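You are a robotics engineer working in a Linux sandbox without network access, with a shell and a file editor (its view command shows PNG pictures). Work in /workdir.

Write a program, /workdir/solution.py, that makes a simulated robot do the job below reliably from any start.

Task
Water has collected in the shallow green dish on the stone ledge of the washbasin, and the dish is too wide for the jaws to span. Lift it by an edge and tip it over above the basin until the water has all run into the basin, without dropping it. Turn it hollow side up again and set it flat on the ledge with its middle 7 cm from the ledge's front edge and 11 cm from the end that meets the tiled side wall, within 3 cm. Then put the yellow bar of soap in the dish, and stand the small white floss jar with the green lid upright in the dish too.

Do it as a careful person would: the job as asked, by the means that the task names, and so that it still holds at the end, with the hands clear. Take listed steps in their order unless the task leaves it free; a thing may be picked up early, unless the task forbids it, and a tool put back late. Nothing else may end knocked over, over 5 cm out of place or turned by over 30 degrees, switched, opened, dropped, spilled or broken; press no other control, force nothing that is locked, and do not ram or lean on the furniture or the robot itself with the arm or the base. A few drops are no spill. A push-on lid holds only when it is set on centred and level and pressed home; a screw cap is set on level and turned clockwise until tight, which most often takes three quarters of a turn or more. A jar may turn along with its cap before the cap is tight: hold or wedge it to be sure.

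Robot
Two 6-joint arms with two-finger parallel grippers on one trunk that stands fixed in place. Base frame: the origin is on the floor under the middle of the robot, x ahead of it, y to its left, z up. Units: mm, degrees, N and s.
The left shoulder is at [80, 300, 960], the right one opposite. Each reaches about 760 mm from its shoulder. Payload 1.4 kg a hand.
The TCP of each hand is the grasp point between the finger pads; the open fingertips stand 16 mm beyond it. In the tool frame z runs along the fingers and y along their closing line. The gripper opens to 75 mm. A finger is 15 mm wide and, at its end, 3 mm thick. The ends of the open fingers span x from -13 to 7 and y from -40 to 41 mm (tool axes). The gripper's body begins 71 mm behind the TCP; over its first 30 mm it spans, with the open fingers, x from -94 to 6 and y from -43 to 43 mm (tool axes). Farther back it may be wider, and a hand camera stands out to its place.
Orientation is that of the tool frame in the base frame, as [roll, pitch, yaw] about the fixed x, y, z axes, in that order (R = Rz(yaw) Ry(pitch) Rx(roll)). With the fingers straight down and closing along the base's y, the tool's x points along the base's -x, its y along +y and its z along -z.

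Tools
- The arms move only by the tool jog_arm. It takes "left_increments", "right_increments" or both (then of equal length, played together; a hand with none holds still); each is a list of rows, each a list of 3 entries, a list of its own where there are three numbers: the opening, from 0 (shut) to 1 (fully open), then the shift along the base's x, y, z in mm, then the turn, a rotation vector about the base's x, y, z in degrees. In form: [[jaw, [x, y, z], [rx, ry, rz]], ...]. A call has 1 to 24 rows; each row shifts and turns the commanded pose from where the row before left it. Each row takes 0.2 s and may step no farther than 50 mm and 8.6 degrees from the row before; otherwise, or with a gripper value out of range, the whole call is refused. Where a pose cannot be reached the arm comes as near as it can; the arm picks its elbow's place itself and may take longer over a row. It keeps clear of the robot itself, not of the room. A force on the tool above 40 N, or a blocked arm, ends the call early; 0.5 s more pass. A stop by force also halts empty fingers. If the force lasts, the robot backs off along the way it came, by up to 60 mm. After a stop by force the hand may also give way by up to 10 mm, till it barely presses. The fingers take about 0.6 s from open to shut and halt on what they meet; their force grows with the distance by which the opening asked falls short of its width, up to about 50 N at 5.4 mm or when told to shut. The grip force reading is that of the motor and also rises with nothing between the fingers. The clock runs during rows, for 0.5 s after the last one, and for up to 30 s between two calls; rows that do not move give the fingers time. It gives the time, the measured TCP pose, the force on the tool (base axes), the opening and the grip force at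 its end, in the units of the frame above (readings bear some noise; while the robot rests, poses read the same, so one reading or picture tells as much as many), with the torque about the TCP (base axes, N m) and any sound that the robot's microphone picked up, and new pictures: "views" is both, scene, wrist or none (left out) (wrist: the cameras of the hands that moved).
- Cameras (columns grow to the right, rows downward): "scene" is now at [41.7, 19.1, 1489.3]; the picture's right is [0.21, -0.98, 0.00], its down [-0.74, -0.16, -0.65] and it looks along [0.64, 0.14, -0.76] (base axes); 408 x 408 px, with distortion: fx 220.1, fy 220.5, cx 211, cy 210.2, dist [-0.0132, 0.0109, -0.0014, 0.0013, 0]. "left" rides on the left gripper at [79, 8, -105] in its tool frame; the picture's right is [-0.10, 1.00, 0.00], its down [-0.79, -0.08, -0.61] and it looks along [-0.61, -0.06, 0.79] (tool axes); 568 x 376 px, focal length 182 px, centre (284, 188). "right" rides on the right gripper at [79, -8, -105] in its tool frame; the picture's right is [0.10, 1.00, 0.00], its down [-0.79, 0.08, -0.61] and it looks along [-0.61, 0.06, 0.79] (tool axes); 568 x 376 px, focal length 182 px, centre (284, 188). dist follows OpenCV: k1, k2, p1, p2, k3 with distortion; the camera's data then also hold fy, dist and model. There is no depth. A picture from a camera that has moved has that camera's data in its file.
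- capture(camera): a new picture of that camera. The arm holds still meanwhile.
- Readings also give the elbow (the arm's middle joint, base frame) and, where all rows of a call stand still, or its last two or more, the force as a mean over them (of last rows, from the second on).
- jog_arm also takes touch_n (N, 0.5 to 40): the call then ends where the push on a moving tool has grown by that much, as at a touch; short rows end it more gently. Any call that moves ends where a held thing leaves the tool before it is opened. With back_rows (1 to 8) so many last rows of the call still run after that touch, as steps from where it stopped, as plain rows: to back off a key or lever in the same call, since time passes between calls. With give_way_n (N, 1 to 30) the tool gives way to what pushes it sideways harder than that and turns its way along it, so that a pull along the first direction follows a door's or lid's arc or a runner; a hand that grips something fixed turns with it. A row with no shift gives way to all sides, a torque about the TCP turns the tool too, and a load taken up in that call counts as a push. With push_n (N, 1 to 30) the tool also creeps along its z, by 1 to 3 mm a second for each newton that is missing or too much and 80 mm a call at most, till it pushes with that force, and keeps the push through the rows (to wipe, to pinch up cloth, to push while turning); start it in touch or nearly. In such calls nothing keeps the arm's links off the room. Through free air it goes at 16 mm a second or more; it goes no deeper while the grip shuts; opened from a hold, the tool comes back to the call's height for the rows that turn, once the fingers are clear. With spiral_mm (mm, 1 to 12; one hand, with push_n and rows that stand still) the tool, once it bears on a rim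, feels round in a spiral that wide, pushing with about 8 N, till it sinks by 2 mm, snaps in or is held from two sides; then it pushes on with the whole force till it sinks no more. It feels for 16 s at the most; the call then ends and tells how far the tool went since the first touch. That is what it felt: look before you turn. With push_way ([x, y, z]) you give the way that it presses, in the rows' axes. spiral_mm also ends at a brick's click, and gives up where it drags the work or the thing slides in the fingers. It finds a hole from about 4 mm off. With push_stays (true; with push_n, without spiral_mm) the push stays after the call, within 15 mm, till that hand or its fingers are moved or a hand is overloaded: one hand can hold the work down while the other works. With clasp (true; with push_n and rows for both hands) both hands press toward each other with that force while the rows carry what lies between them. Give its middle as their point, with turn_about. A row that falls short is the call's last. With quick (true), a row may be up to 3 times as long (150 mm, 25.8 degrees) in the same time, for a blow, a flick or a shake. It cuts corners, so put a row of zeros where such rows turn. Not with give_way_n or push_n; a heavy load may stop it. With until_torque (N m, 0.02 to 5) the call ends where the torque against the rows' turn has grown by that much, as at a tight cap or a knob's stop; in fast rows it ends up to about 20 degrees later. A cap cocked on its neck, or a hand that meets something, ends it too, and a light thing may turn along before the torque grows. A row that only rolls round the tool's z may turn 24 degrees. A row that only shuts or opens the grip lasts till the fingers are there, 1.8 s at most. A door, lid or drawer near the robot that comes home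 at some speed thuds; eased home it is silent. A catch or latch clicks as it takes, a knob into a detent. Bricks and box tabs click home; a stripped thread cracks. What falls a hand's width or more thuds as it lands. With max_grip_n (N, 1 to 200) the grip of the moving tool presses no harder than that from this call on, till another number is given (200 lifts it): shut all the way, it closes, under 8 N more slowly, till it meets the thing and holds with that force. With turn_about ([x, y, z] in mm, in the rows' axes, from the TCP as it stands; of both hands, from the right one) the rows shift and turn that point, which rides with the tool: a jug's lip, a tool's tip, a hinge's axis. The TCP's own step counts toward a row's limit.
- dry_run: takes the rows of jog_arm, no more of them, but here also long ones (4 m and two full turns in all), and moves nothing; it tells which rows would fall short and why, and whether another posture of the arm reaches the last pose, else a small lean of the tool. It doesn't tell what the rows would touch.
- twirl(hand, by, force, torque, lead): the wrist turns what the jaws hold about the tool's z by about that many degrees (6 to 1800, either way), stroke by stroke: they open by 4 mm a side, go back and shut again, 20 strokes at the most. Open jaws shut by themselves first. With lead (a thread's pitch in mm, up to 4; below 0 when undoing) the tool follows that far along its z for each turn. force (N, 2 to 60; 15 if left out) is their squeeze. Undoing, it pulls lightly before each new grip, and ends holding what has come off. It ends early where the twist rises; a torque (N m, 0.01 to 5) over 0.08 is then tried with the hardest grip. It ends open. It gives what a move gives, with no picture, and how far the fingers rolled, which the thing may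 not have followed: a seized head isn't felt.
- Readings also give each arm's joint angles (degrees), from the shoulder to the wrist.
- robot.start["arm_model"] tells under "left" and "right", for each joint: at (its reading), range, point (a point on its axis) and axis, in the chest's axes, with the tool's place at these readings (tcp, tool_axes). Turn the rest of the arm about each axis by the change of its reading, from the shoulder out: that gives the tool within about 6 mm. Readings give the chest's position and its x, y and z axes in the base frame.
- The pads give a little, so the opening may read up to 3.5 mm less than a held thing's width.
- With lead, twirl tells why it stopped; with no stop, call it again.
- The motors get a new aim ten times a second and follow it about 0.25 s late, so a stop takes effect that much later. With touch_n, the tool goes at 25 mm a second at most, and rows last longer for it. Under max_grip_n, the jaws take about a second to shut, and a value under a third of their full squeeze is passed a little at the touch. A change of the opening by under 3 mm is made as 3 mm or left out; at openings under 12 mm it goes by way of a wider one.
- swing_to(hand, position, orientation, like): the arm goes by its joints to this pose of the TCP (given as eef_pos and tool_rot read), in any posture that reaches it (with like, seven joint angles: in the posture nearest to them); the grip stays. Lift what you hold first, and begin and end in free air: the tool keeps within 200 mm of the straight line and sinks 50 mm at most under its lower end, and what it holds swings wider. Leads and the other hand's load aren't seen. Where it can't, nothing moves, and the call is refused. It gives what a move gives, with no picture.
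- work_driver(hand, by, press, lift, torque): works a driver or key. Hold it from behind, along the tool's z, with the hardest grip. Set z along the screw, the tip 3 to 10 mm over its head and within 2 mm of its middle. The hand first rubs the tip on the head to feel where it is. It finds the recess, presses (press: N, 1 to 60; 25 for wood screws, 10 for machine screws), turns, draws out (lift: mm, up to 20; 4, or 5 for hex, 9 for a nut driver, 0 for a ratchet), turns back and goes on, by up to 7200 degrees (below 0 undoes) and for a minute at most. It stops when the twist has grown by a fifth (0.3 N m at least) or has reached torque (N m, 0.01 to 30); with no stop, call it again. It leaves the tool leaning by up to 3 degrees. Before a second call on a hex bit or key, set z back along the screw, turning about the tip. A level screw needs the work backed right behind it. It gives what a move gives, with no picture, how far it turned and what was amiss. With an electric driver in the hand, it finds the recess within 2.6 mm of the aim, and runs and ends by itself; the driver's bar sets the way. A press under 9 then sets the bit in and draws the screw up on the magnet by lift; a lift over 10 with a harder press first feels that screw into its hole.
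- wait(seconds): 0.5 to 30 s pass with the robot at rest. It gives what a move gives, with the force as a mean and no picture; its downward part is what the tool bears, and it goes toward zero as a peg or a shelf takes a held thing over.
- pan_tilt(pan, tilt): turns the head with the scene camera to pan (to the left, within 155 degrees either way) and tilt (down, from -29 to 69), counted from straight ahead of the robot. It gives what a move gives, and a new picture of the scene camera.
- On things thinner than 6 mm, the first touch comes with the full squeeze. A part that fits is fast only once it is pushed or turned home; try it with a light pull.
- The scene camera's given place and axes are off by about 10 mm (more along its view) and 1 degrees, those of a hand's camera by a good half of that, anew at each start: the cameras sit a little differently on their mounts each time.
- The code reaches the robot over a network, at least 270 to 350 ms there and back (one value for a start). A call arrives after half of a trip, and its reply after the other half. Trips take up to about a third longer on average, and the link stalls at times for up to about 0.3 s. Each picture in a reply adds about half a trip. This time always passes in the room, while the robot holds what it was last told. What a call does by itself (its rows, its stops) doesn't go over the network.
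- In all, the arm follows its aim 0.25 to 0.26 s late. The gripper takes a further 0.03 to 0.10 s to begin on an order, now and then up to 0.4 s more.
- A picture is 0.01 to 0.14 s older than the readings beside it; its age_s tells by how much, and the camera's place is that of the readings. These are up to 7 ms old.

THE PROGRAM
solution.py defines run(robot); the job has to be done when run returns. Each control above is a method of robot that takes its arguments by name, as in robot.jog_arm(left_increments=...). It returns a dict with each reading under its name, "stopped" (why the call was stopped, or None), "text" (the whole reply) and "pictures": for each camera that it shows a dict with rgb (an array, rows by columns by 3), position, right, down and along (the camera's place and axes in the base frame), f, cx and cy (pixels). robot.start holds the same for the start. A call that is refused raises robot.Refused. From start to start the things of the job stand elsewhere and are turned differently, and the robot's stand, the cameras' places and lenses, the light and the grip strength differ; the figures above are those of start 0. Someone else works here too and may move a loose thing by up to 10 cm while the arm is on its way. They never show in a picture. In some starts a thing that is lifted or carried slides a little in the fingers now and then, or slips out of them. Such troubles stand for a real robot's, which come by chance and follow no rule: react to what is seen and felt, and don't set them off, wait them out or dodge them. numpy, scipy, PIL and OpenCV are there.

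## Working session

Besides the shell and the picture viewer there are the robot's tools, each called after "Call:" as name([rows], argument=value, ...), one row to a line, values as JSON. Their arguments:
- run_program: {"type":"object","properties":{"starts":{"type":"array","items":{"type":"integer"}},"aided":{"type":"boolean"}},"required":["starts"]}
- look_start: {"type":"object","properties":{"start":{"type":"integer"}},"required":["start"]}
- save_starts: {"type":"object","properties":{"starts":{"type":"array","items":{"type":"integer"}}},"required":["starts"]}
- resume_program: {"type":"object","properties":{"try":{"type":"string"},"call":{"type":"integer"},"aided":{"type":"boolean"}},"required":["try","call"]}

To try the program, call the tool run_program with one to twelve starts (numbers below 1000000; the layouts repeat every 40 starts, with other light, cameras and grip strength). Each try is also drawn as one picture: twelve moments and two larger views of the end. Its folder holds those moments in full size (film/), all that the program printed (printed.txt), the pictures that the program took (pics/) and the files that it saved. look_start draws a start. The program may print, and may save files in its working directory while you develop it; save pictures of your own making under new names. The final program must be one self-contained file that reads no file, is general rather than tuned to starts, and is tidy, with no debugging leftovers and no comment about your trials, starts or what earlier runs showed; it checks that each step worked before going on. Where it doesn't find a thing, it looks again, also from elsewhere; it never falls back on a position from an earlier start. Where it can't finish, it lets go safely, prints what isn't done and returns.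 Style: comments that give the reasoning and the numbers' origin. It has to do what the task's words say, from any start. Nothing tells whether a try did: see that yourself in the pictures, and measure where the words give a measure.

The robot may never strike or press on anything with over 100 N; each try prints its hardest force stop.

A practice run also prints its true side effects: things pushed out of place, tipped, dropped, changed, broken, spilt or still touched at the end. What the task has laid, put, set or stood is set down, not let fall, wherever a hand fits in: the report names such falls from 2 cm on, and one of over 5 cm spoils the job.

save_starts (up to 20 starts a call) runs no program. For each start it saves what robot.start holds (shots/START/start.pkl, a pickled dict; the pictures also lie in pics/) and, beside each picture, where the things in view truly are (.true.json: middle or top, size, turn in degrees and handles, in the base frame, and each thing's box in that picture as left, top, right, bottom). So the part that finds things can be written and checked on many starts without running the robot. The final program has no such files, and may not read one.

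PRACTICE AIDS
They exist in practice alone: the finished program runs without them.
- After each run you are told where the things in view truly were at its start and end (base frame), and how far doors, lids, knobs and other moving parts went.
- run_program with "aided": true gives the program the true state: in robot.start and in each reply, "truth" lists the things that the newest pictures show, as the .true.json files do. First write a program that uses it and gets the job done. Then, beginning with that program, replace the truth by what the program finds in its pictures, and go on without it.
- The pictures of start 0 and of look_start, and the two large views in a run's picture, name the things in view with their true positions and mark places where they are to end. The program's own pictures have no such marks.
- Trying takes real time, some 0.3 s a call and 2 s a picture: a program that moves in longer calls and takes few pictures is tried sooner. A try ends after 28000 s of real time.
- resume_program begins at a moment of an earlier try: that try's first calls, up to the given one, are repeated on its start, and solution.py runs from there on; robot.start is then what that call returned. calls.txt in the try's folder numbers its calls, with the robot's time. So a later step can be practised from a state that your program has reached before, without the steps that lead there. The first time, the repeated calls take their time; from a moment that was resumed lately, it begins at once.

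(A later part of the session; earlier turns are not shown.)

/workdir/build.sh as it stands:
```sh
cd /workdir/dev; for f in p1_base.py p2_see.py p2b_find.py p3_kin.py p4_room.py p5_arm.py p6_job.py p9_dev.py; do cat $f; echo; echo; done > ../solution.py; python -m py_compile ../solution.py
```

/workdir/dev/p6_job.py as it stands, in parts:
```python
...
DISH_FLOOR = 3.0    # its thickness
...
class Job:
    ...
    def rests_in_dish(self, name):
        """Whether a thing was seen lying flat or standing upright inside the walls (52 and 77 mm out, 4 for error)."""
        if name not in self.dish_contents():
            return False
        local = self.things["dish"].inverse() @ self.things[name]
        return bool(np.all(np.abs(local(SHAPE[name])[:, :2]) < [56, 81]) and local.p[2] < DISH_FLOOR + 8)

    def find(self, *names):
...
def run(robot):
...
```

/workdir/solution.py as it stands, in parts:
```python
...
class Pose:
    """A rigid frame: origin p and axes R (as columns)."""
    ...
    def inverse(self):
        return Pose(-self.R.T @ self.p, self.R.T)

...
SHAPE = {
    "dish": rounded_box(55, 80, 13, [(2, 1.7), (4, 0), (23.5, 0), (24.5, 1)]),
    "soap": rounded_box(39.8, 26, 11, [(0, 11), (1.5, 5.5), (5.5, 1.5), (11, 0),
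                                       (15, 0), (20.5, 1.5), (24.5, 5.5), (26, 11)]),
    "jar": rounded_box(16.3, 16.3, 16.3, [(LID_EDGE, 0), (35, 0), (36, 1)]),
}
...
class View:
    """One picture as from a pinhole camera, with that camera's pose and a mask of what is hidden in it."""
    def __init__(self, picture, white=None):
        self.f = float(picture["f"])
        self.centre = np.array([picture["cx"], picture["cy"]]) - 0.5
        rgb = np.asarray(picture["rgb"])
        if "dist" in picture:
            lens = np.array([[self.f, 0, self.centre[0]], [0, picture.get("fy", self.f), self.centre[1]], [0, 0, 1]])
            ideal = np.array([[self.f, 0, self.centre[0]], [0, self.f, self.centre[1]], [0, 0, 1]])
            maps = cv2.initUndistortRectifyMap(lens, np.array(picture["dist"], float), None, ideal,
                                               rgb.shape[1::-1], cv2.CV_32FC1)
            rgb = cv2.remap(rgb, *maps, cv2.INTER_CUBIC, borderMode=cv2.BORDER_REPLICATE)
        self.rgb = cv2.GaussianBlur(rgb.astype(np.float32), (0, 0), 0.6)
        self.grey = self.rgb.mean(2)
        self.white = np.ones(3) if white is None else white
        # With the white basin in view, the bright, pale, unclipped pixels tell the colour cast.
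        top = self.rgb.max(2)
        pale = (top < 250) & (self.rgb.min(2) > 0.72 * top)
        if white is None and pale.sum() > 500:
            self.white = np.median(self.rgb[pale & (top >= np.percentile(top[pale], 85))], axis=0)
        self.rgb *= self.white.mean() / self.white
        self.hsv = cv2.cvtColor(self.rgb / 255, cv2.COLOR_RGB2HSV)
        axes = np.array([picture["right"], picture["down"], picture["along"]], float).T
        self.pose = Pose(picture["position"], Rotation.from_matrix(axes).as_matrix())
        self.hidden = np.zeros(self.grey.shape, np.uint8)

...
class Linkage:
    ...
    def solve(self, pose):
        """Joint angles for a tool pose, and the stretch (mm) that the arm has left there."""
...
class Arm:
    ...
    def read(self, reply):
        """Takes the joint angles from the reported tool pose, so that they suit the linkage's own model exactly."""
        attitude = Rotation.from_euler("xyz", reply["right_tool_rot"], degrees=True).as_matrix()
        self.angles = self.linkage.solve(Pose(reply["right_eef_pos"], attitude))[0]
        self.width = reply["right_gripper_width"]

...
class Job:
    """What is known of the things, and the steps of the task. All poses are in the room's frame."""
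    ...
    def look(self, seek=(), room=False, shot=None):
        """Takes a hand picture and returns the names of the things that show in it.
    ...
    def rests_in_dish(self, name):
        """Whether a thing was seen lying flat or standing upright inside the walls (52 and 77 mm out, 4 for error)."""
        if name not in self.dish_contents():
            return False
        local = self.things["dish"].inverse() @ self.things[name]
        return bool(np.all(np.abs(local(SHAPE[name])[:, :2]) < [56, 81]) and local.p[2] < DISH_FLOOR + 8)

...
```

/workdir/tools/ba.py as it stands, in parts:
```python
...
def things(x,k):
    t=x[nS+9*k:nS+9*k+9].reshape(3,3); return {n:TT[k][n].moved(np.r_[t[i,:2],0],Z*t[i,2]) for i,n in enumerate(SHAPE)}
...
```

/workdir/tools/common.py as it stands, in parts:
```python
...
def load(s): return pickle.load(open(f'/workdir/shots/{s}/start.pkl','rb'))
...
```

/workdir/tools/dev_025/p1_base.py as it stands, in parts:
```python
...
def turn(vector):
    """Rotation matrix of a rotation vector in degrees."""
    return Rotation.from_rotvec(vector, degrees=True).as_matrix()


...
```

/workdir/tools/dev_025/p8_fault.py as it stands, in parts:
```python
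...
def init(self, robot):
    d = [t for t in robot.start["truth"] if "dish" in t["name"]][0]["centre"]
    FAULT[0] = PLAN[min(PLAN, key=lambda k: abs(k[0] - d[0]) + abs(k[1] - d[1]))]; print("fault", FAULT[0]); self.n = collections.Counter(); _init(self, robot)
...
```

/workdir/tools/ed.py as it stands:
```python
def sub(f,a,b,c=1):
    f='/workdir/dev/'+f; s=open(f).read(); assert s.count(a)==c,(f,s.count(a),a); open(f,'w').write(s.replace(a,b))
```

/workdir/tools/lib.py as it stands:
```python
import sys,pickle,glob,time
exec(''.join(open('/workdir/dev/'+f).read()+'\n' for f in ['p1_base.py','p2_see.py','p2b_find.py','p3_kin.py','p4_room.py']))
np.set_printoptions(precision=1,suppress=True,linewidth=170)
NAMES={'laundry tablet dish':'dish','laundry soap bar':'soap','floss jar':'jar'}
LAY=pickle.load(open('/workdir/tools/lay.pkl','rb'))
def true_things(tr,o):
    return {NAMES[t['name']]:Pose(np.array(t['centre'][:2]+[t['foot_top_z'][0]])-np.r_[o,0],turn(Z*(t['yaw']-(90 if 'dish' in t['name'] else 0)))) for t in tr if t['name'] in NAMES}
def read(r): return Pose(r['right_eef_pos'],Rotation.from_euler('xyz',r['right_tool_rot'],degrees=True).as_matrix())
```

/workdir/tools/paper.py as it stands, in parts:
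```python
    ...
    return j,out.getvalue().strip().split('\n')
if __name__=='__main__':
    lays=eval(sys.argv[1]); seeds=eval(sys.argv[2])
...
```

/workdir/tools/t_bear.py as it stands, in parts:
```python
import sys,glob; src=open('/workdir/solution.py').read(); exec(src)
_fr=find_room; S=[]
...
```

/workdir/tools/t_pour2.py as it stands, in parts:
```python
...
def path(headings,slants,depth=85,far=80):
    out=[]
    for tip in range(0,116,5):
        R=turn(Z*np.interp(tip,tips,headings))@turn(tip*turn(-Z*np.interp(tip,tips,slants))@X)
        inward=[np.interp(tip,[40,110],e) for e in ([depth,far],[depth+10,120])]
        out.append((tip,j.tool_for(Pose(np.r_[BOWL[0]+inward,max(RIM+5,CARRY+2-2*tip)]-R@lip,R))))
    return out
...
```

Call:
run_program(starts=[90024,90025,90026,90027,90028,90029,90030,90031])

```text
start 90024: the program ran to its end; ended at 229 s after 120 calls; force stops 0; side effects: none; picture: runs/029_start90024/film.png
truly, at the start (base frame, mm): laundry tablet dish middle [666.0, -195.0, 760.0], turned 90.0 degrees; wash basin middle [713.0, 243.0, 615.0], turned 0.0 degrees; vanity ledge top [750.0, -140.0, 748.0], turned 0.0 degrees; laundry soap bar middle [664.0, 25.0, 813.0], turned 5.0 degrees; floss jar middle [546.0, 23.0, 818.0], turned -55.0 degrees; toothbrush middle [802.0, 365.0, 809.0], turned 92.0 degrees; basin tap lever middle [826.0, 243.0, 898.0], turned to -0.0 degrees (shut 0.0, open 28.0); toothbrush middle [822.0, 385.0, 809.0], turned 86.0 degrees; teal hand towel middle [698.0, 603.0, 766.0], its own corners [[543.0, 515.0, 747.0], [558.0, 515.0, 762.0], [561.0, 489.0, 754.0], [543.0, 521.0, 781.0]], 28% lying open
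truly, at the end (base frame, mm): laundry tablet dish middle [636.0, -172.0, 760.0], turned 89.0 degrees; wash basin middle [713.0, 243.0, 615.0], turned 0.0 degrees; vanity ledge top [750.0, -140.0, 748.0], turned 0.0 degrees; laundry soap bar middle [639.0, -148.0, 765.0], turned -1.0 degrees; floss jar middle [617.0, -209.0, 770.0], turned -79.0 degrees
truly, parts that move: basin tap lever turns from 0 (shut) to 28 (open) degrees: -0 at the start, -0 to -0 on the way, -0 at the end; hand wash pump slides from 0 (shut) to 13 (open) mm: -0 at the start, -0 to -0 on the way, -0 at the end
Done.

start 90025: the program ran to its end; ended at 215 s after 108 calls; force stops 0; side effects: none; picture: runs/029_start90025/film.png
truly, at the start (base frame, mm): laundry tablet dish middle [718.0, -86.0, 760.0], turned 90.0 degrees; wash basin middle [713.0, 243.0, 615.0], turned 0.0 degrees; vanity ledge top [750.0, -140.0, 748.0], turned 0.0 degrees; laundry soap bar middle [537.0, 29.0, 813.0], turned -172.0 degrees; floss jar middle [473.0, 130.0, 818.0], turned 0.0 degrees; toothbrush middle [802.0, 365.0, 809.0], turned 92.0 degrees; basin tap lever middle [826.0, 243.0, 898.0], turned to -0.0 degrees (shut 0.0, open 28.0); toothbrush middle [822.0, 385.0, 809.0], turned 86.0 degrees; teal hand towel middle [698.0, 603.0, 766.0], its own corners [[543.0, 515.0, 747.0], [558.0, 515.0, 762.0], [561.0, 489.0, 754.0], [543.0, 521.0, 781.0]], 28% lying open
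truly, at the end (base frame, mm): laundry tablet dish middle [635.0, -170.0, 760.0], turned 90.0 degrees; wash basin middle [713.0, 243.0, 615.0], turned 0.0 degrees; vanity ledge top [750.0, -140.0, 748.0], turned 0.0 degrees; laundry soap bar middle [638.0, -146.0, 765.0], turned 180.0 degrees; floss jar middle [634.0, -210.0, 770.0], turned -33.0 degrees
truly, parts that move: basin tap lever turns from 0 (shut) to 28 (open) degrees: -0 at the start, -0 to -0 on the way, -0 at the end; hand wash pump slides from 0 (shut) to 13 (open) mm: -0 at the start, -0 to -0 on the way, -0 at the end
Done.

start 90026: the program ran to its end; ended at 195 s after 98 calls; force stops 0; side effects: none; picture: runs/029_start90026/film.png
truly, at the start (base frame, mm): laundry tablet dish middle [684.0, -90.0, 760.0], turned 90.0 degrees; wash basin middle [713.0, 243.0, 615.0], turned 0.0 degrees; vanity ledge top [750.0, -140.0, 748.0], turned 0.0 degrees; laundry soap bar middle [630.0, 25.0, 813.0], turned 0.0 degrees; floss jar middle [479.0, 50.0, 818.0], turned 37.0 degrees; toothbrush middle [802.0, 365.0, 809.0], turned 92.0 degrees; basin tap lever middle [826.0, 243.0, 898.0], turned to -0.0 degrees (shut 0.0, open 28.0); toothbrush middle [822.0, 385.0, 809.0], turned 86.0 degrees; teal hand towel middle [698.0, 603.0, 766.0], its own corners [[543.0, 515.0, 747.0], [558.0, 515.0, 762.0], [561.0, 489.0, 754.0], [543.0, 521.0, 781.0]], 28% lying open
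truly, at the end (base frame, mm): laundry tablet dish middle [636.0, -171.0, 760.0], turned 90.0 degrees; wash basin middle [713.0, 243.0, 615.0], turned 0.0 degrees; vanity ledge top [750.0, -140.0, 748.0], turned 0.0 degrees; laundry soap bar middle [635.0, -149.0, 765.0], turned -5.0 degrees; floss jar middle [636.0, -213.0, 770.0], turned 15.0 degrees
truly, parts that move: basin tap lever turns from 0 (shut) to 28 (open) degrees: -0 at the start, -0 to -0 on the way, -0 at the end; hand wash pump slides from 0 (shut) to 13 (open) mm: -0 at the start, -0 to -0 on the way, -0 at the end
Done.

start 90027: the program ran to its end; ended at 187 s after 95 calls; force stops 0; side effects: none; picture: runs/029_start90027/film.png
truly, at the start (base frame, mm): laundry tablet dish middle [694.0, -124.0, 760.0], turned 90.0 degrees; wash basin middle [713.0, 243.0, 615.0], turned 0.0 degrees; vanity ledge top [750.0, -140.0, 748.0], turned 0.0 degrees; laundry soap bar middle [630.0, 25.0, 813.0], turned 0.0 degrees; floss jar middle [512.0, 35.0, 818.0], turned 134.0 degrees; toothbrush middle [802.0, 365.0, 809.0], turned 92.0 degrees; basin tap lever middle [826.0, 243.0, 898.0], turned to -0.0 degrees (shut 0.0, open 28.0); toothbrush middle [822.0, 385.0, 809.0], turned 86.0 degrees; teal hand towel middle [698.0, 603.0, 766.0], its own corners [[543.0, 515.0, 747.0], [558.0, 515.0, 762.0], [561.0, 489.0, 754.0], [543.0, 521.0, 781.0]], 28% lying open
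truly, at the end (base frame, mm): laundry tablet dish middle [637.0, -169.0, 760.0], turned 90.0 degrees; wash basin middle [713.0, 243.0, 615.0], turned 0.0 degrees; vanity ledge top [750.0, -140.0, 748.0], turned 0.0 degrees; laundry soap bar middle [640.0, -150.0, 765.0], turned -4.0 degrees; floss jar middle [619.0, -208.0, 770.0], turned 119.0 degrees
truly, parts that move: basin tap lever turns from 0 (shut) to 28 (open) degrees: -0 at the start, -0 to -0 on the way, -0 at the end; hand wash pump slides from 0 (shut) to 13 (open) mm: -0 at the start, -0 to -0 on the way, -0 at the end
Done.

start 90028: the program ran to its end; ended at 192 s after 97 calls; force stops 0; side effects: none; picture: runs/029_start90028/film.png
truly, at the start (base frame, mm): laundry tablet dish middle [669.0, -120.0, 760.0], turned 90.0 degrees; wash basin middle [713.0, 293.0, 615.0], turned 0.0 degrees; vanity ledge top [750.0, -90.0, 748.0], turned 0.0 degrees; laundry soap bar middle [648.0, 77.0, 813.0], turned 171.0 degrees; floss jar middle [517.0, 79.0, 818.0], turned -49.0 degrees; basin tap lever middle [826.0, 293.0, 898.0], turned to -0.0 degrees (shut 0.0, open 28.0); toothbrush middle [802.0, 415.0, 809.0], turned 92.0 degrees
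truly, at the end (base frame, mm): laundry tablet dish middle [636.0, -118.0, 760.0], turned 90.0 degrees; wash basin middle [713.0, 293.0, 615.0], turned 0.0 degrees; vanity ledge top [750.0, -90.0, 748.0], turned 0.0 degrees; laundry soap bar middle [643.0, -94.0, 765.0], turned 173.0 degrees; floss jar middle [621.0, -153.0, 770.0], turned -64.0 degrees
truly, parts that move: basin tap lever turns from 0 (shut) to 28 (open) degrees: -0 at the start, -0 to -0 on the way, -0 at the end; hand wash pump slides from 0 (shut) to 13 (open) mm: -0 at the start, -0 to -0 on the way, -0 at the end
Done.

start 90029: the program ran to its end; ended at 189 s after 93 calls; force stops 0; side effects: none; picture: runs/029_start90029/film.png
truly, at the start (base frame, mm): laundry tablet dish middle [713.0, -139.0, 760.0], turned 90.0 degrees; wash basin middle [763.0, 193.0, 615.0], turned 0.0 degrees; vanity ledge top [800.0, -190.0, 748.0], turned 0.0 degrees; laundry soap bar middle [680.0, -25.0, 813.0], turned 0.0 degrees; floss jar middle [547.0, -21.0, 818.0], turned -14.0 degrees; teal hand towel middle [748.0, 553.0, 766.0], its own corners [[593.0, 465.0, 747.0], [608.0, 465.0, 762.0], [611.0, 439.0, 754.0], [593.0, 471.0, 781.0]], 28% lying open
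truly, at the end (base frame, mm): laundry tablet dish middle [684.0, -223.0, 760.0], turned 90.0 degrees; wash basin middle [763.0, 193.0, 615.0], turned 0.0 degrees; vanity ledge top [800.0, -190.0, 748.0], turned 0.0 degrees; laundry soap bar middle [685.0, -203.0, 765.0], turned -4.0 degrees; floss jar middle [682.0, -263.0, 770.0], turned -29.0 degrees
truly, parts that move: hand wash pump slides from 0 (shut) to 13 (open) mm: -0 at the start, -0 to -0 on the way, -0 at the end; basin tap lever turns from 0 (shut) to 28 (open) degrees: -0 at the start, -0 to -0 on the way, -0 at the end
Done.

start 90030: the program ran to its end; ended at 175 s after 84 calls; force stops 0; side effects: none; picture: runs/029_start90030/film.png
truly, at the start (base frame, mm): laundry tablet dish middle [708.0, -180.0, 760.0], turned 90.0 degrees; wash basin middle [713.0, 243.0, 615.0], turned 0.0 degrees; vanity ledge top [750.0, -140.0, 748.0], turned 0.0 degrees; laundry soap bar middle [568.0, 29.0, 813.0], turned 10.0 degrees; floss jar middle [481.0, 45.0, 818.0], turned 74.0 degrees; toothbrush middle [802.0, 365.0, 809.0], turned 92.0 degrees; basin tap lever middle [826.0, 243.0, 898.0], turned to -0.0 degrees (shut 0.0, open 28.0); teal hand towel middle [698.0, 603.0, 766.0], its own corners [[543.0, 515.0, 747.0], [558.0, 515.0, 762.0], [561.0, 489.0, 754.0], [543.0, 521.0, 781.0]], 28% lying open; toothbrush middle [822.0, 385.0, 809.0], turned 86.0 degrees
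truly, at the end (base frame, mm): laundry tablet dish middle [637.0, -172.0, 760.0], turned 89.0 degrees; wash basin middle [713.0, 243.0, 615.0], turned 0.0 degrees; vanity ledge top [750.0, -140.0, 748.0], turned 0.0 degrees; laundry soap bar middle [638.0, -148.0, 765.0], turned -1.0 degrees; floss jar middle [638.0, -213.0, 770.0], turned 49.0 degrees
truly, parts that move: basin tap lever turns from 0 (shut) to 28 (open) degrees: -0 at the start, -0 to -0 on the way, -0 at the end; hand wash pump slides from 0 (shut) to 13 (open) mm: -0 at the start, -0 to -0 on the way, -0 at the end
Done.

start 90031: the program ran to its end; ended at 172 s after 85 calls; force stops 0; side effects: none; picture: runs/029_start90031/film.png
truly, at the start (base frame, mm): laundry tablet dish middle [680.0, -120.0, 760.0], turned 90.0 degrees; wash basin middle [763.0, 243.0, 615.0], turned 0.0 degrees; vanity ledge top [800.0, -140.0, 748.0], turned 0.0 degrees; laundry soap bar middle [680.0, 25.0, 813.0], turned 0.0 degrees; floss jar middle [527.0, 37.0, 818.0], turned 129.0 degrees
truly, at the end (base frame, mm): laundry tablet dish middle [686.0, -172.0, 760.0], turned 89.0 degrees; wash basin middle [763.0, 243.0, 615.0], turned 0.0 degrees; vanity ledge top [800.0, -140.0, 748.0], turned 0.0 degrees; laundry soap bar middle [695.0, -144.0, 765.0], turned -6.0 degrees; floss jar middle [669.0, -210.0, 770.0], turned 105.0 degrees
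truly, parts that move: hand wash pump slides from 0 (shut) to 13 (open) mm: -0 at the start, -0 to -0 on the way, -0 at the end; basin tap lever turns from 0 (shut) to 28 (open) degrees: -0 at the start, -0 to -0 on the way, -0 at the end
Done.
```

Call:
run_program(starts=[90032,90033,90034,90035,90036,90037,90038,90039])

```text
start 90032: the program ran to its end; ended at 195 s after 96 calls; force stops 0; side effects: none; picture: runs/030_start90032/film.png
truly, at the start (base frame, mm): laundry tablet dish middle [723.0, -119.0, 760.0], turned 90.0 degrees; wash basin middle [713.0, 243.0, 615.0], turned 0.0 degrees; vanity ledge top [750.0, -140.0, 748.0], turned 0.0 degrees; laundry soap bar middle [652.0, 34.0, 813.0], turned 3.0 degrees; floss jar middle [493.0, 15.0, 818.0], turned 97.0 degrees; toothbrush middle [802.0, 365.0, 809.0], turned 92.0 degrees; basin tap lever middle [826.0, 243.0, 898.0], turned to -0.0 degrees (shut 0.0, open 28.0); toothbrush middle [822.0, 385.0, 809.0], turned 86.0 degrees; teal hand towel middle [698.0, 603.0, 766.0], its own corners [[543.0, 515.0, 747.0], [558.0, 515.0, 762.0], [561.0, 489.0, 754.0], [543.0, 521.0, 781.0]], 28% lying open
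truly, at the end (base frame, mm): laundry tablet dish middle [631.0, -174.0, 760.0], turned 90.0 degrees; wash basin middle [713.0, 243.0, 615.0], turned 0.0 degrees; vanity ledge top [750.0, -140.0, 748.0], turned 0.0 degrees; laundry soap bar middle [631.0, -157.0, 765.0], turned -5.0 degrees; floss jar middle [636.0, -219.0, 770.0], turned 74.0 degrees
truly, parts that move: basin tap lever turns from 0 (shut) to 28 (open) degrees: -0 at the start, -0 to -0 on the way, -0 at the end; hand wash pump slides from 0 (shut) to 13 (open) mm: -0 at the start, -0 to -0 on the way, -0 at the end
Done.

start 90033: the program ran to its end; ended at 182 s after 86 calls; force stops 0; side effects: none; picture: runs/030_start90033/film.png
truly, at the start (base frame, mm): laundry tablet dish middle [664.0, -201.0, 760.0], turned 90.0 degrees; wash basin middle [713.0, 193.0, 615.0], turned 0.0 degrees; vanity ledge top [750.0, -190.0, 748.0], turned 0.0 degrees; laundry soap bar middle [693.0, -18.0, 813.0], turned 178.0 degrees; floss jar middle [484.0, 10.0, 818.0], turned 108.0 degrees; teal hand towel middle [698.0, 553.0, 766.0], its own corners [[543.0, 465.0, 747.0], [558.0, 465.0, 762.0], [561.0, 439.0, 754.0], [543.0, 471.0, 781.0]], 28% lying open; toothbrush middle [802.0, 315.0, 809.0], turned 92.0 degrees; toothbrush middle [822.0, 335.0, 809.0], turned 86.0 degrees; basin tap lever middle [826.0, 193.0, 898.0], turned to -0.0 degrees (shut 0.0, open 28.0)
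truly, at the end (base frame, mm): laundry tablet dish middle [635.0, -221.0, 760.0], turned 90.0 degrees; wash basin middle [713.0, 193.0, 615.0], turned 0.0 degrees; vanity ledge top [750.0, -190.0, 748.0], turned 0.0 degrees; laundry soap bar middle [645.0, -191.0, 765.0], turned -176.0 degrees; floss jar middle [637.0, -259.0, 770.0], turned 92.0 degrees
truly, parts that move: basin tap lever turns from 0 (shut) to 28 (open) degrees: -0 at the start, -0 to -0 on the way, -0 at the end; hand wash pump slides from 0 (shut) to 13 (open) mm: -0 at the start, -0 to -0 on the way, -0 at the end
Done.

start 90034: the program ran to its end; ended at 174 s after 89 calls; force stops 0; side effects: none; picture: runs/030_start90034/film.png
truly, at the start (base frame, mm): laundry tablet dish middle [644.0, -184.0, 760.0], turned 90.0 degrees; wash basin middle [713.0, 243.0, 615.0], turned 0.0 degrees; vanity ledge top [750.0, -140.0, 748.0], turned 0.0 degrees; laundry soap bar middle [535.0, 30.0, 813.0], turned -2.0 degrees; floss jar middle [486.0, 96.0, 818.0], turned -161.0 degrees; toothbrush middle [802.0, 365.0, 809.0], turned 92.0 degrees; basin tap lever middle [826.0, 243.0, 898.0], turned to -0.0 degrees (shut 0.0, open 28.0); toothbrush middle [822.0, 385.0, 809.0], turned 86.0 degrees; teal hand towel middle [698.0, 603.0, 766.0], its own corners [[543.0, 515.0, 747.0], [558.0, 515.0, 762.0], [561.0, 489.0, 754.0], [543.0, 521.0, 781.0]], 28% lying open
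truly, at the end (base frame, mm): laundry tablet dish middle [635.0, -172.0, 760.0], turned 90.0 degrees; wash basin middle [713.0, 243.0, 615.0], turned 0.0 degrees; vanity ledge top [750.0, -140.0, 748.0], turned 0.0 degrees; laundry soap bar middle [637.0, -148.0, 765.0], turned 0.0 degrees; floss jar middle [635.0, -209.0, 770.0], turned 176.0 degrees
truly, parts that move: basin tap lever turns from 0 (shut) to 28 (open) degrees: -0 at the start, -0 to -0 on the way, -0 at the end; hand wash pump slides from 0 (shut) to 13 (open) mm: -0 at the start, -0 to -0 on the way, -0 at the end
standing the jar in the dish: the jar can't be brought into the dish
Done.

start 90035: the program ran to its end; ended at 216 s after 106 calls; force stops 0; side effects: none; picture: runs/030_start90035/film.png
truly, at the start (base frame, mm): laundry tablet dish middle [723.0, -107.0, 760.0], turned 90.0 degrees; wash basin middle [763.0, 243.0, 615.0], turned 0.0 degrees; vanity ledge top [800.0, -140.0, 748.0], turned 0.0 degrees; laundry soap bar middle [680.0, 25.0, 813.0], turned 0.0 degrees; floss jar middle [530.0, 65.0, 818.0], turned 138.0 degrees
truly, at the end (base frame, mm): laundry tablet dish middle [687.0, -171.0, 760.0], turned 90.0 degrees; wash basin middle [763.0, 243.0, 615.0], turned 0.0 degrees; vanity ledge top [800.0, -140.0, 748.0], turned 0.0 degrees; laundry soap bar middle [696.0, -145.0, 765.0], turned -6.0 degrees; floss jar middle [670.0, -207.0, 770.0], turned 123.0 degrees
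truly, parts that move: hand wash pump slides from 0 (shut) to 13 (open) mm: -0 at the start, -0 to -0 on the way, -0 at the end; basin tap lever turns from 0 (shut) to 28 (open) degrees: -0 at the start, -0 to -0 on the way, -0 at the end
Done.

start 90036: the program ran to its end; ended at 221 s after 108 calls; force stops 0; side effects: none; picture: runs/030_start90036/film.png
truly, at the start (base frame, mm): laundry tablet dish middle [743.0, -117.0, 760.0], turned 90.0 degrees; wash basin middle [713.0, 243.0, 615.0], turned 0.0 degrees; vanity ledge top [750.0, -140.0, 748.0], turned 0.0 degrees; laundry soap bar middle [630.0, 25.0, 813.0], turned 0.0 degrees; floss jar middle [485.0, 78.0, 818.0], turned 47.0 degrees; toothbrush middle [802.0, 365.0, 809.0], turned 92.0 degrees; basin tap lever middle [826.0, 243.0, 898.0], turned to -0.0 degrees (shut 0.0, open 28.0); teal hand towel middle [698.0, 603.0, 766.0], its own corners [[543.0, 515.0, 747.0], [558.0, 515.0, 762.0], [561.0, 489.0, 754.0], [543.0, 521.0, 781.0]], 28% lying open; toothbrush middle [822.0, 385.0, 809.0], turned 86.0 degrees
truly, at the end (base frame, mm): laundry tablet dish middle [634.0, -172.0, 760.0], turned 90.0 degrees; wash basin middle [713.0, 243.0, 615.0], turned 0.0 degrees; vanity ledge top [750.0, -140.0, 748.0], turned 0.0 degrees; laundry soap bar middle [636.0, -149.0, 765.0], turned -5.0 degrees; floss jar middle [635.0, -215.0, 770.0], turned 24.0 degrees
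truly, parts that move: basin tap lever turns from 0 (shut) to 28 (open) degrees: -0 at the start, -0 to -0 on the way, -0 at the end; hand wash pump slides from 0 (shut) to 13 (open) mm: -0 at the start, -0 to -0 on the way, -0 at the end
Done.

start 90037: the program ran to its end; ended at 215 s after 106 calls; force stops 0; side effects: none; picture: runs/030_start90037/film.png
truly, at the start (base frame, mm): laundry tablet dish middle [733.0, -196.0, 760.0], turned 90.0 degrees; wash basin middle [713.0, 243.0, 615.0], turned 0.0 degrees; vanity ledge top [750.0, -140.0, 748.0], turned 0.0 degrees; laundry soap bar middle [622.0, 34.0, 813.0], turned -2.0 degrees; floss jar middle [478.0, 19.0, 818.0], turned -9.0 degrees; toothbrush middle [802.0, 365.0, 809.0], turned 92.0 degrees; basin tap lever middle [826.0, 243.0, 898.0], turned to -0.0 degrees (shut 0.0, open 28.0); toothbrush middle [822.0, 385.0, 809.0], turned 86.0 degrees; teal hand towel middle [698.0, 603.0, 766.0], its own corners [[543.0, 515.0, 747.0], [558.0, 515.0, 762.0], [561.0, 489.0, 754.0], [543.0, 521.0, 781.0]], 28% lying open
truly, at the end (base frame, mm): laundry tablet dish middle [634.0, -170.0, 760.0], turned 89.0 degrees; wash basin middle [713.0, 243.0, 615.0], turned 0.0 degrees; vanity ledge top [750.0, -140.0, 748.0], turned 0.0 degrees; laundry soap bar middle [636.0, -151.0, 765.0], turned -4.0 degrees; floss jar middle [619.0, -206.0, 770.0], turned -26.0 degrees
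truly, parts that move: basin tap lever turns from 0 (shut) to 28 (open) degrees: -0 at the start, -0 to -0 on the way, -0 at the end; hand wash pump slides from 0 (shut) to 13 (open) mm: -0 at the start, -0 to -0 on the way, -0 at the end
Done.

start 90038: the program ran to its end; ended at 189 s after 96 calls; force stops 0; side effects: none; picture: runs/030_start90038/film.png
truly, at the start (base frame, mm): laundry tablet dish middle [675.0, -46.0, 760.0], turned 90.0 degrees; wash basin middle [713.0, 293.0, 615.0], turned 0.0 degrees; vanity ledge top [750.0, -90.0, 748.0], turned 0.0 degrees; laundry soap bar middle [694.0, 75.0, 813.0], turned -178.0 degrees; floss jar middle [549.0, 68.0, 818.0], turned 155.0 degrees; basin tap lever middle [826.0, 293.0, 898.0], turned to -0.0 degrees (shut 0.0, open 28.0); toothbrush middle [802.0, 415.0, 809.0], turned 92.0 degrees
truly, at the end (base frame, mm): laundry tablet dish middle [635.0, -118.0, 760.0], turned 90.0 degrees; wash basin middle [713.0, 293.0, 615.0], turned 0.0 degrees; vanity ledge top [750.0, -90.0, 748.0], turned 0.0 degrees; laundry soap bar middle [644.0, -92.0, 765.0], turned 175.0 degrees; floss jar middle [635.0, -153.0, 770.0], turned 140.0 degrees
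truly, parts that move: basin tap lever turns from 0 (shut) to 28 (open) degrees: -0 at the start, -0 to -0 on the way, -0 at the end; hand wash pump slides from 0 (shut) to 13 (open) mm: -0 at the start, -0 to -0 on the way, -0 at the end
Done.

start 90039: the program ran to its end; ended at 169 s after 84 calls; force stops 0; side effects: none; picture: runs/030_start90039/film.png
truly, at the start (base frame, mm): laundry tablet dish middle [658.0, -74.0, 760.0], turned 90.0 degrees; wash basin middle [713.0, 293.0, 615.0], turned 0.0 degrees; vanity ledge top [750.0, -90.0, 748.0], turned 0.0 degrees; laundry soap bar middle [630.0, 75.0, 813.0], turned 0.0 degrees; floss jar middle [501.0, 73.0, 818.0], turned -165.0 degrees; basin tap lever middle [826.0, 293.0, 898.0], turned to -0.0 degrees (shut 0.0, open 28.0); toothbrush middle [802.0, 415.0, 809.0], turned 92.0 degrees
truly, at the end (base frame, mm): laundry tablet dish middle [637.0, -118.0, 760.0], turned 89.0 degrees; wash basin middle [713.0, 293.0, 615.0], turned 0.0 degrees; vanity ledge top [750.0, -90.0, 748.0], turned 0.0 degrees; laundry soap bar middle [642.0, -97.0, 765.0], turned -5.0 degrees; floss jar middle [638.0, -159.0, 770.0], turned 180.0 degrees
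truly, parts that move: basin tap lever turns from 0 (shut) to 28 (open) degrees: -0 at the start, -0 to -0 on the way, -0 at the end; hand wash pump slides from 0 (shut) to 13 (open) mm: -0 at the start, -0 to -0 on the way, -0 at the end
Done.
```

```bash
cd /workdir/runs; ls 030_start90034/pics | grep png | tr '\n' ' '; echo; sed -n '68,89p' 030_start90034/calls.txt | cut -c1-70; ls 029_start90024/pics | grep png | tr '\n' ' '; echo; ls 027_start90009/pics | grep png | tr '\n' ' '
```

```text
000_left.png 000_right.png 000_scene.png 003_right.png 006_right.png 008_right.png 011_right.png 014_right.png 017_right.png 021_right.png 024_right.png 028_right.png 039_right.png 043_right.png 047_right.png 056_right.png 059_right.png 061_right.png 065_right.png 069_right.png 071_right.png 072_right.png 081_right.png 083_right.png 086_right.png 090_right.png 093_right.png 098_right.png 099_right.png 101_right.png 102_right.png 111_right.png 
68 137.7 s jog_arm
69 139.5 s jog_arm
70 139.8 s capture
71 142.3 s jog_arm
72 144.2 s jog_arm
73 144.4 s capture
74 146.6 s wait
75 148.7 s jog_arm
76 151.7 s jog_arm
77 152.0 s capture
78 152.7 s capture
79 155.9 s jog_arm
80 156.2 s capture
81 156.8 s capture
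82 159.7 s jog_arm
83 161.5 s jog_arm
84 163.3 s jog_arm
85 165.0 s jog_arm
86 167.2 s jog_arm
87 169.9 s jog_arm
88 170.2 s capture
89 173.4 s jog_arm
000_left.png 000_right.png 000_scene.png 003_right.png 006_right.png 008_right.png 011_right.png 014_right.png 017_right.png 021_right.png 024_right.png 028_right.png 039_right.png 043_right.png 047_right.png 058_right.png 060_right.png 063_right.png 068_right.png 071_right.png 074_right.png 075_right.png 086_right.png 089_right.png 091_right.png 095_right.png 098_right.png 101_right.png 102_right.png 110_right.png 112_right.png 115_right.png 117_right.png 120_right.png 125_right.png 127_right.png 131_right.png 134_right.png 136_right.png 137_right.png 146_right.png 
000_left.png 000_right.png 000_scene.png 004_right.png 006_right.png 009_right.png 011_right.png 014_right.png 017_right.png 021_right.png 024_right.png 028_right.png 038_right.png 042_right.png 046_right.png 057_right.png 059_right.png 062_right.png 067_right.png 072_right.png 078_right.png 080_right.png 083_right.png 085_right.png 090_right.png 092_right.png 096_right.png 099_right.png 102_right.png 103_right.png 113_right.png 115_right.png 117_right.png 121_right.png 124_right.png 127_right.png 128_right.png 136_right.png 
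```

```bash
cd /workdir/runs; python - <<'EOF'
import cv2,numpy as np
def tile(run,i):
    im=cv2.imread(f'{run}/pics/{i:03d}_right.png')[::-1,::-1][110:350,120:440].copy()
    cv2.putText(im,f'{run[-5:]}:{i}',(4,16),cv2.FONT_HERSHEY_SIMPLEX,.5,(0,0,255),2); return im
a=[tile('030_start90034',i) for i in (90,93,98,99,101,102,111)]
b=[tile('029_start90024',i) for i in (89,91,95,98,101,102,110,112,115)]
ims=a+b
cv2.imwrite('/workdir/view/a.png',np.vstack([np.hstack(ims[k:k+4]) for k in range(0,16,4)]))
EOF
```

```text
(no output)
```

View /workdir/view/a.png

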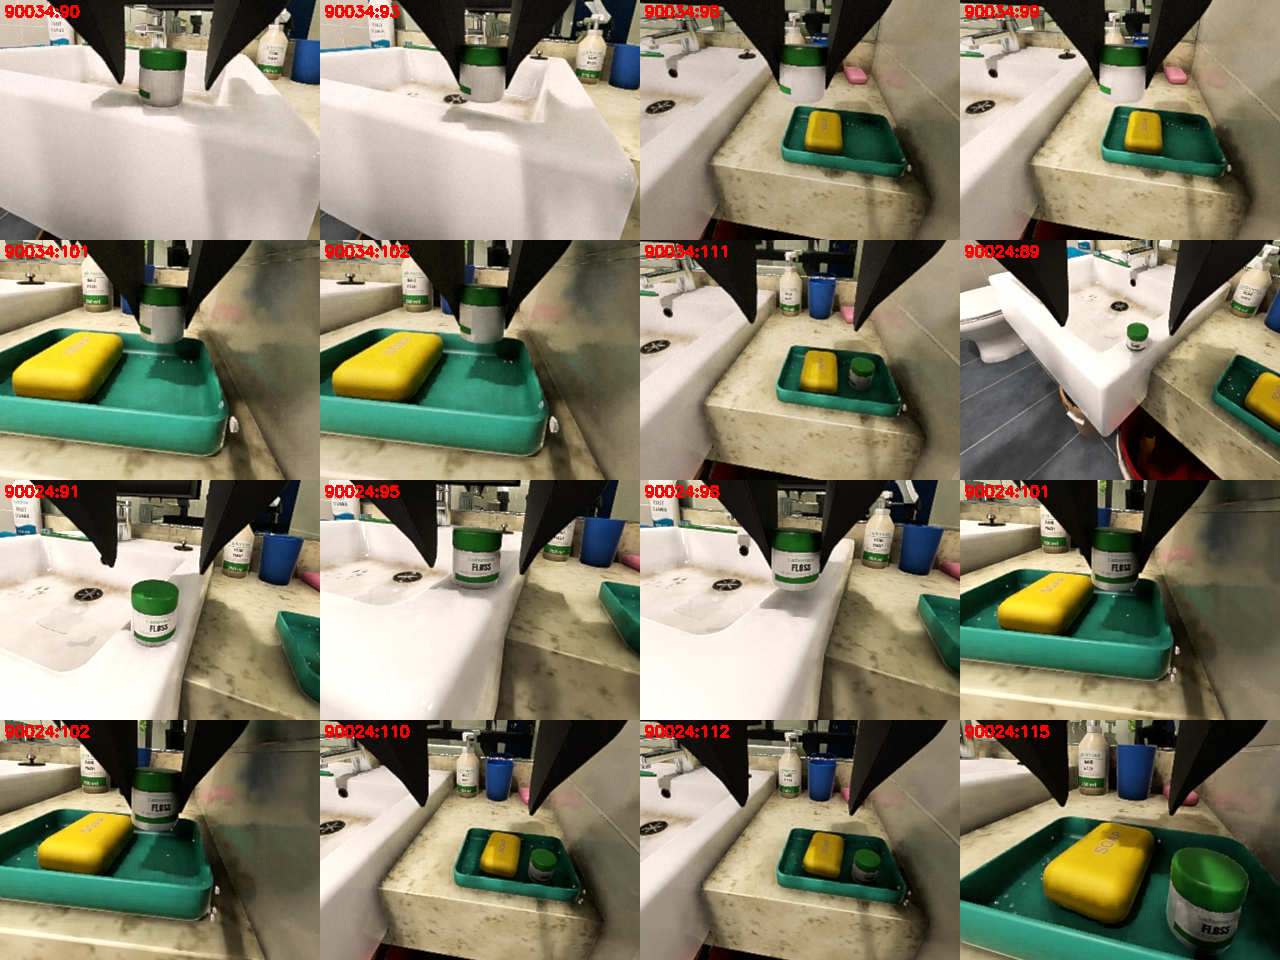

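```bash
cd /workdir; cp solution.py tools/final_027.py; cp -r dev tools/dev_027; sh build.sh
```

```text
(no output)
```

Call:
run_program(starts=[90024,90034])

```text
start 90024: the program ran to its end; ended at 183 s after 93 calls; force stops 0; side effects: none; picture: runs/031_start90024/film.png
truly, at the start (base frame, mm): laundry tablet dish middle [666.0, -195.0, 760.0], turned 90.0 degrees; wash basin middle [713.0, 243.0, 615.0], turned 0.0 degrees; vanity ledge top [750.0, -140.0, 748.0], turned 0.0 degrees; laundry soap bar middle [664.0, 25.0, 813.0], turned 5.0 degrees; floss jar middle [546.0, 23.0, 818.0], turned -55.0 degrees; toothbrush middle [802.0, 365.0, 809.0], turned 92.0 degrees; basin tap lever middle [826.0, 243.0, 898.0], turned to -0.0 degrees (shut 0.0, open 28.0); toothbrush middle [822.0, 385.0, 809.0], turned 86.0 degrees; teal hand towel middle [698.0, 603.0, 766.0], its own corners [[543.0, 515.0, 747.0], [558.0, 515.0, 762.0], [561.0, 489.0, 754.0], [543.0, 521.0, 781.0]], 28% lying open
truly, at the end (base frame, mm): laundry tablet dish middle [636.0, -174.0, 760.0], turned 90.0 degrees; wash basin middle [713.0, 243.0, 615.0], turned 0.0 degrees; vanity ledge top [750.0, -140.0, 748.0], turned 0.0 degrees; laundry soap bar middle [642.0, -151.0, 765.0], turned -5.0 degrees; floss jar middle [638.0, -216.0, 770.0], turned -79.0 degrees
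truly, parts that move: basin tap lever turns from 0 (shut) to 28 (open) degrees: -0 at the start, -0 to -0 on the way, -0 at the end; hand wash pump slides from 0 (shut) to 13 (open) mm: -0 at the start, -0 to -0 on the way, -0 at the end
Done.

start 90034: the program ran to its end; ended at 170 s after 85 calls; force stops 0; side effects: none; picture: runs/031_start90034/film.png
truly, at the start (base frame, mm): laundry tablet dish middle [644.0, -184.0, 760.0], turned 90.0 degrees; wash basin middle [713.0, 243.0, 615.0], turned 0.0 degrees; vanity ledge top [750.0, -140.0, 748.0], turned 0.0 degrees; laundry soap bar middle [535.0, 30.0, 813.0], turned -2.0 degrees; floss jar middle [486.0, 96.0, 818.0], turned -161.0 degrees; toothbrush middle [802.0, 365.0, 809.0], turned 92.0 degrees; basin tap lever middle [826.0, 243.0, 898.0], turned to -0.0 degrees (shut 0.0, open 28.0); toothbrush middle [822.0, 385.0, 809.0], turned 86.0 degrees; teal hand towel middle [698.0, 603.0, 766.0], its own corners [[543.0, 515.0, 747.0], [558.0, 515.0, 762.0], [561.0, 489.0, 754.0], [543.0, 521.0, 781.0]], 28% lying open
truly, at the end (base frame, mm): laundry tablet dish middle [636.0, -172.0, 760.0], turned 90.0 degrees; wash basin middle [713.0, 243.0, 615.0], turned 0.0 degrees; vanity ledge top [750.0, -140.0, 748.0], turned 0.0 degrees; laundry soap bar middle [637.0, -153.0, 765.0], turned 0.0 degrees; floss jar middle [636.0, -216.0, 770.0], turned -175.0 degrees
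truly, parts that move: basin tap lever turns from 0 (shut) to 28 (open) degrees: -0 at the start, -0 to -0 on the way, -0 at the end; hand wash pump slides from 0 (shut) to 13 (open) mm: -0 at the start, -0 to -0 on the way, -0 at the end
Done.
```

```bash
cd /workdir/tools; cat > t_rep.py <<'EOF'
import sys,pickle,json,os,glob
os.chdir('/tmp')
src=open('/workdir/solution.py').read()
exec(src)
def replay(dev,fin,stop,pics):
    log=pickle.load(open(f'/workdir/runs/{dev}/log.pkl','rb'))
    class Stop(Exception): pass
    class R:
        start=log[0][2]; k=0
        class Refused(Exception): pass
        def __getattr__(s,n):
            def call(**kw):
                R.k+=1
                if R.k>stop or log[R.k][0]!=n: raise Stop
                return log[R.k][2]
            return call
    jobs=[]; init=Job.__init__
    def keep(s,r): init(s,r); jobs.append(s)
    Job.__init__=keep
    try: _run(R())
    except Stop: pass
    Job.__init__=init; job=jobs[0]; print('replayed',R.k,'held',job.held,{n:p.p for n,p in job.things.items()})
    cam=lambda d:Pose(d['position'],Rotation.from_matrix(np.array([d['right'],d['down'],d['along']]).T).as_matrix())
    s=log[0][2]; given=Pose(s['right_eef_pos'],Rotation.from_euler('xyz',s['right_tool_rot'],degrees=True).as_matrix()).inverse()@cam(s['pictures']['right'])
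    for i,width,kw in pics:
        d=json.load(open(f'/workdir/runs/{fin}/pics/{i:03d}_right.json')); pic=dict(s['pictures']['right']); pic.update({k:d[k] for k in ('position','right','down','along')})
        pic['rgb']=cv2.imread(f'/workdir/runs/{fin}/pics/{i:03d}_right.png')[...,::-1].copy()
        job.arm.angles=job.arm.linkage.solve(cam(pic)@given.inverse())[0]; job.arm.width=width
        if 'set' in kw: job.things.update(kw.pop('set'))
        NOTES.clear(); job.look(shot=(View(pic,job.white),job.arm.angles),**kw)
        print(i,*[n[5:150] for n in NOTES if ' look ' not in n],[job.rests_in_dish(n) for n in ('soap','jar')],sep='\n   ')
    return job
if __name__=='__main__':
    L=dict(seek=SHAPE,room=True)
    replay('031_start90024','029_start90024',200,[(86,75,dict(L)),(101,75,dict(seek=['dish'])),(110,75,dict(L,set={'jar':Pose([55,72,751])})),(112,75,dict(L)),(115,75,dict(seek=['soap']))])
EOF
python t_rep.py; python -c "print(open('/workdir/runs/029_start90024/pics/110_right.json').read()[:300])" | tr -d ' \n'
```

```text
Done.
replayed 93 held None {'dish': array([ 77.8, 106. , 748.1]), 'soap': array([ 88.3, 128.5, 749.2]), 'jar': array([ 88.9,  60.1, 744.5])}
86
   dish (748.00 [ 76.7 106.7 747. ] -0.16 0.90 [0.4 0.3 0.5 0.  0.  0.3])
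   soap (751.00 [ 88.1 120.4 752.5] -2.53 0.83 [1.2 0.3 1.  0.  0.  0.8])
   jar (800.00 [-13.3 302.6 800.5] -0.00 0.86 [0.7 1.  0.7 0.  0.  0. ])
   room [ 1. -2.  0.] 0.48
   [True, False]
101
   dish (748.00 [ 76.8 104.9 746.8] -0.43 0.83 [0.2 0.2 0.2 0.  0.  0.1])
   soap (751.00 [105.  130.3 742. ] -6.30 0.65 [0.9 0.6 0.6 0.  0.  0.7])
   jar None
   [False, False]
110
   dish (748.00 [ 76.4 107.1 748.3] -0.22 0.92 [0.4 0.3 0.5 0.  0.  0.3])
   soap (751.00 [ 93.9 124.2 749.8] -7.40 0.82 [1.3 0.3 1.1 0.  0.  0.7])
   jar (751.00 [ 65.   66.7 745.3] -0.00 0.94 [1.6 0.5 1.4 0.  0.  0. ])
   room [1. 0. 0.] 0.49
   [False, True]
112
   dish (748.00 [ 76.7 104.6 747.6] -0.26 0.91 [0.4 0.2 0.5 0.  0.  0.3])
   soap (751.00 [ 94.2 121.4 749.1] -7.70 0.78 [1.3 0.3 1.1 0.  0.  0.8])
   jar (751.00 [ 63.8  64.7 745.9] 0.00 0.92 [1.7 0.6 1.5 0.  0.  0. ])
   room [ 1. -1.  0.] 0.49
   [False, True]
115
   dish (748.00 [ 75.7 105.5 748.1] -0.59 0.85 [0.1 0.1 0.1 0.  0.  0.2])
   soap (751.00 [ 82.2 124.1 750.9] -8.59 0.85 [0.2 0.2 0.2 0.  0.  0.4])
   jar (751.00 [ 58.1  67.5 750. ] 0.01 0.91 [0.3 0.1 0.2 0.  0.  0. ])
   [True, True]
{"position":[413.6,-139.4,964.7],"right":[-0.1035,0.9925,-0.0651],"down":[0.4356,0.1041,0.8941],"along":[0.8942,0.0642,-0.4431],"f":181.5,"cx":284.0,"cy":188.0,"age_s":0.039}
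```

```bash
cd /workdir/tools; python - <<'EOF'
from lib import *
import re,os
res={'jar':[],'soap':[]}
for run in sorted(glob.glob('/workdir/runs/0*')):
    if int(os.path.basename(run)[:3])<19: continue
    try: L=open(run+'/notes.txt').read().split('\n')
    except: continue
    for l in L:
        m=re.match(r'\[(\d+)\] look \[([^\]]*)\].*?\{(.*)\}',l)
        if not m: continue
        t={n:Pose(np.array(p.split(),float),turn(Z*float(y))) for n,p,y in re.findall(r'(dish|soap|jar): \(\[([^\]]*)\] (\S+)',m[3])}
        for n in res:
            if n in t and 'dish' in t and t[n].p[2]<775:
                loc=t['dish'].inverse()@t[n]; P=loc(SHAPE[n])
                if abs(loc.p[1])<80: res[n].append((P[:,0].min(),P[:,0].max(),np.abs(P[:,1]).max(),loc.p[2],float(m[2].split()[2])>880))
for n,r in res.items():
    r=np.array(r)
    for far in (1,0):
        q=r[r[:,4]==far]
        if len(q): print(n,'far' if far else 'near',len(q),'xmin',np.percentile(q[:,0],[0,2,50]),'xmax',np.percentile(q[:,1],[50,90,98,100]),'y',np.percentile(q[:,2],[50,98,100]),'z',np.percentile(q[:,3],[0,50,98,100]))
EOF
```

```text
jar far 85 xmin [-33.4 -31.8 -10. ] xmax [22.4 27.8 30.5 40.7] y [57.7 64.9 66. ] z [-6.5 -2.1  3.1  3.3]
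soap far 226 xmin [-42.1 -40.8 -35.4] xmax [45.6 52.1 56.3 62.1] y [50.1 56.7 58.7] z [-2.2  2.1  6.5  9.7]
soap near 211 xmin [-42.9 -42.1 -35.3] xmax [45.9 53.3 63.8 70.5] y [49.9 58.7 64.2] z [-4.4  3.   4.3  5.1]
```

```bash
cd /workdir/tools; python - <<'EOF'
from ed import sub
sub('p6_job.py','''        """Whether a thing was seen lying flat or standing upright inside the walls (52 and 77 mm out, 4 for error)."""
''','''        """Whether a thing was seen lying flat or standing upright inside the walls (52 and 77 mm out, 4 for error).
        The front wall hides its near end, which can make it seem up to 14 mm farther back than it is."""
''')
sub('p6_job.py','''        return bool(np.all(np.abs(local(SHAPE[name])[:, :2]) < [56, 81]) and local.p[2] < DISH_FLOOR + 8)
''','''        points = local(SHAPE[name])[:, :2]
        return bool(np.all(([-56, -81] < points) & (points < [56 + 14, 81])) and local.p[2] < DISH_FLOOR + 10)
''')
EOF
cd ..; sh build.sh; cd tools; python - <<'EOF'
from t_rep import *
L=dict(seek=SHAPE,room=True)
replay('031_start90024','029_start90024',200,[(110,75,dict(L,set={'jar':Pose([55,72,751])}))])
job=replay('031_start90034','030_start90034',200,[(81,75,dict(L,set={'jar':Pose([-74,376,800])})),(83,75,dict(L)),(86,62,dict(seek=['jar'])),(90,62,{})])
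EOF
```

```text
Done.
replayed 93 held None {'dish': array([ 77.8, 106. , 748.1]), 'soap': array([ 88.3, 128.5, 749.2]), 'jar': array([ 88.9,  60.1, 744.5])}
110
   dish (748.00 [ 76.8 106.4 747.6] -0.27 0.91 [0.5 0.3 0.5 0.  0.  0.3])
   soap (751.00 [ 93.1 123.7 749.9] -7.64 0.80 [1.3 0.3 1.1 0.  0.  0.8])
   jar (751.00 [ 65.3  66.  744.5] -0.00 0.94 [1.6 0.6 1.5 0.  0.  0. ])
   room [ 1. -1.  0.] 0.50
   [True, True]
Done.
replayed 85 held None {'dish': array([ 77.4, 109.3, 747.7]), 'soap': array([ 82.6, 128.6, 748.5]), 'jar': array([ 90.4,  61.1, 741.2])}
81
   dish (748.00 [ 77.  111.1 747.4] -0.06 0.89 [0.5 0.3 0.5 0.  0.  0.3])
   soap (751.00 [ 83.2 133.7 755.8] 0.98 0.83 [1.3 0.3 1.1 0.  0.  0.8])
   jar None
   room [0. 2. 0.] 0.51
   [True, False]
83
   dish None
   soap None
   jar (800.00 [-72.1 380.3 800.1] -0.00 1.00 [0.9 1.4 1.1 0.  0.  0. ])
   room [1. 2. 0.] 0.30
   [True, False]
86
   dish None
   soap (751.00 [ 87.8 127.  750.3] -2.00 0.68 [2.8 1.9 1.  0.  0.  1.3])
   jar (800.00 [-74.5 377.  800.2] 0.00 0.99 [0.5 0.2 0.3 0.  0.  0. ])
   [True, False]
90
   dish None
   soap None
   jar (800.00 [-74.3 377.8 800.8] -0.00 0.96 [0.7 0.3 0.1 0.  0.  0. ])
   [True, False]
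```

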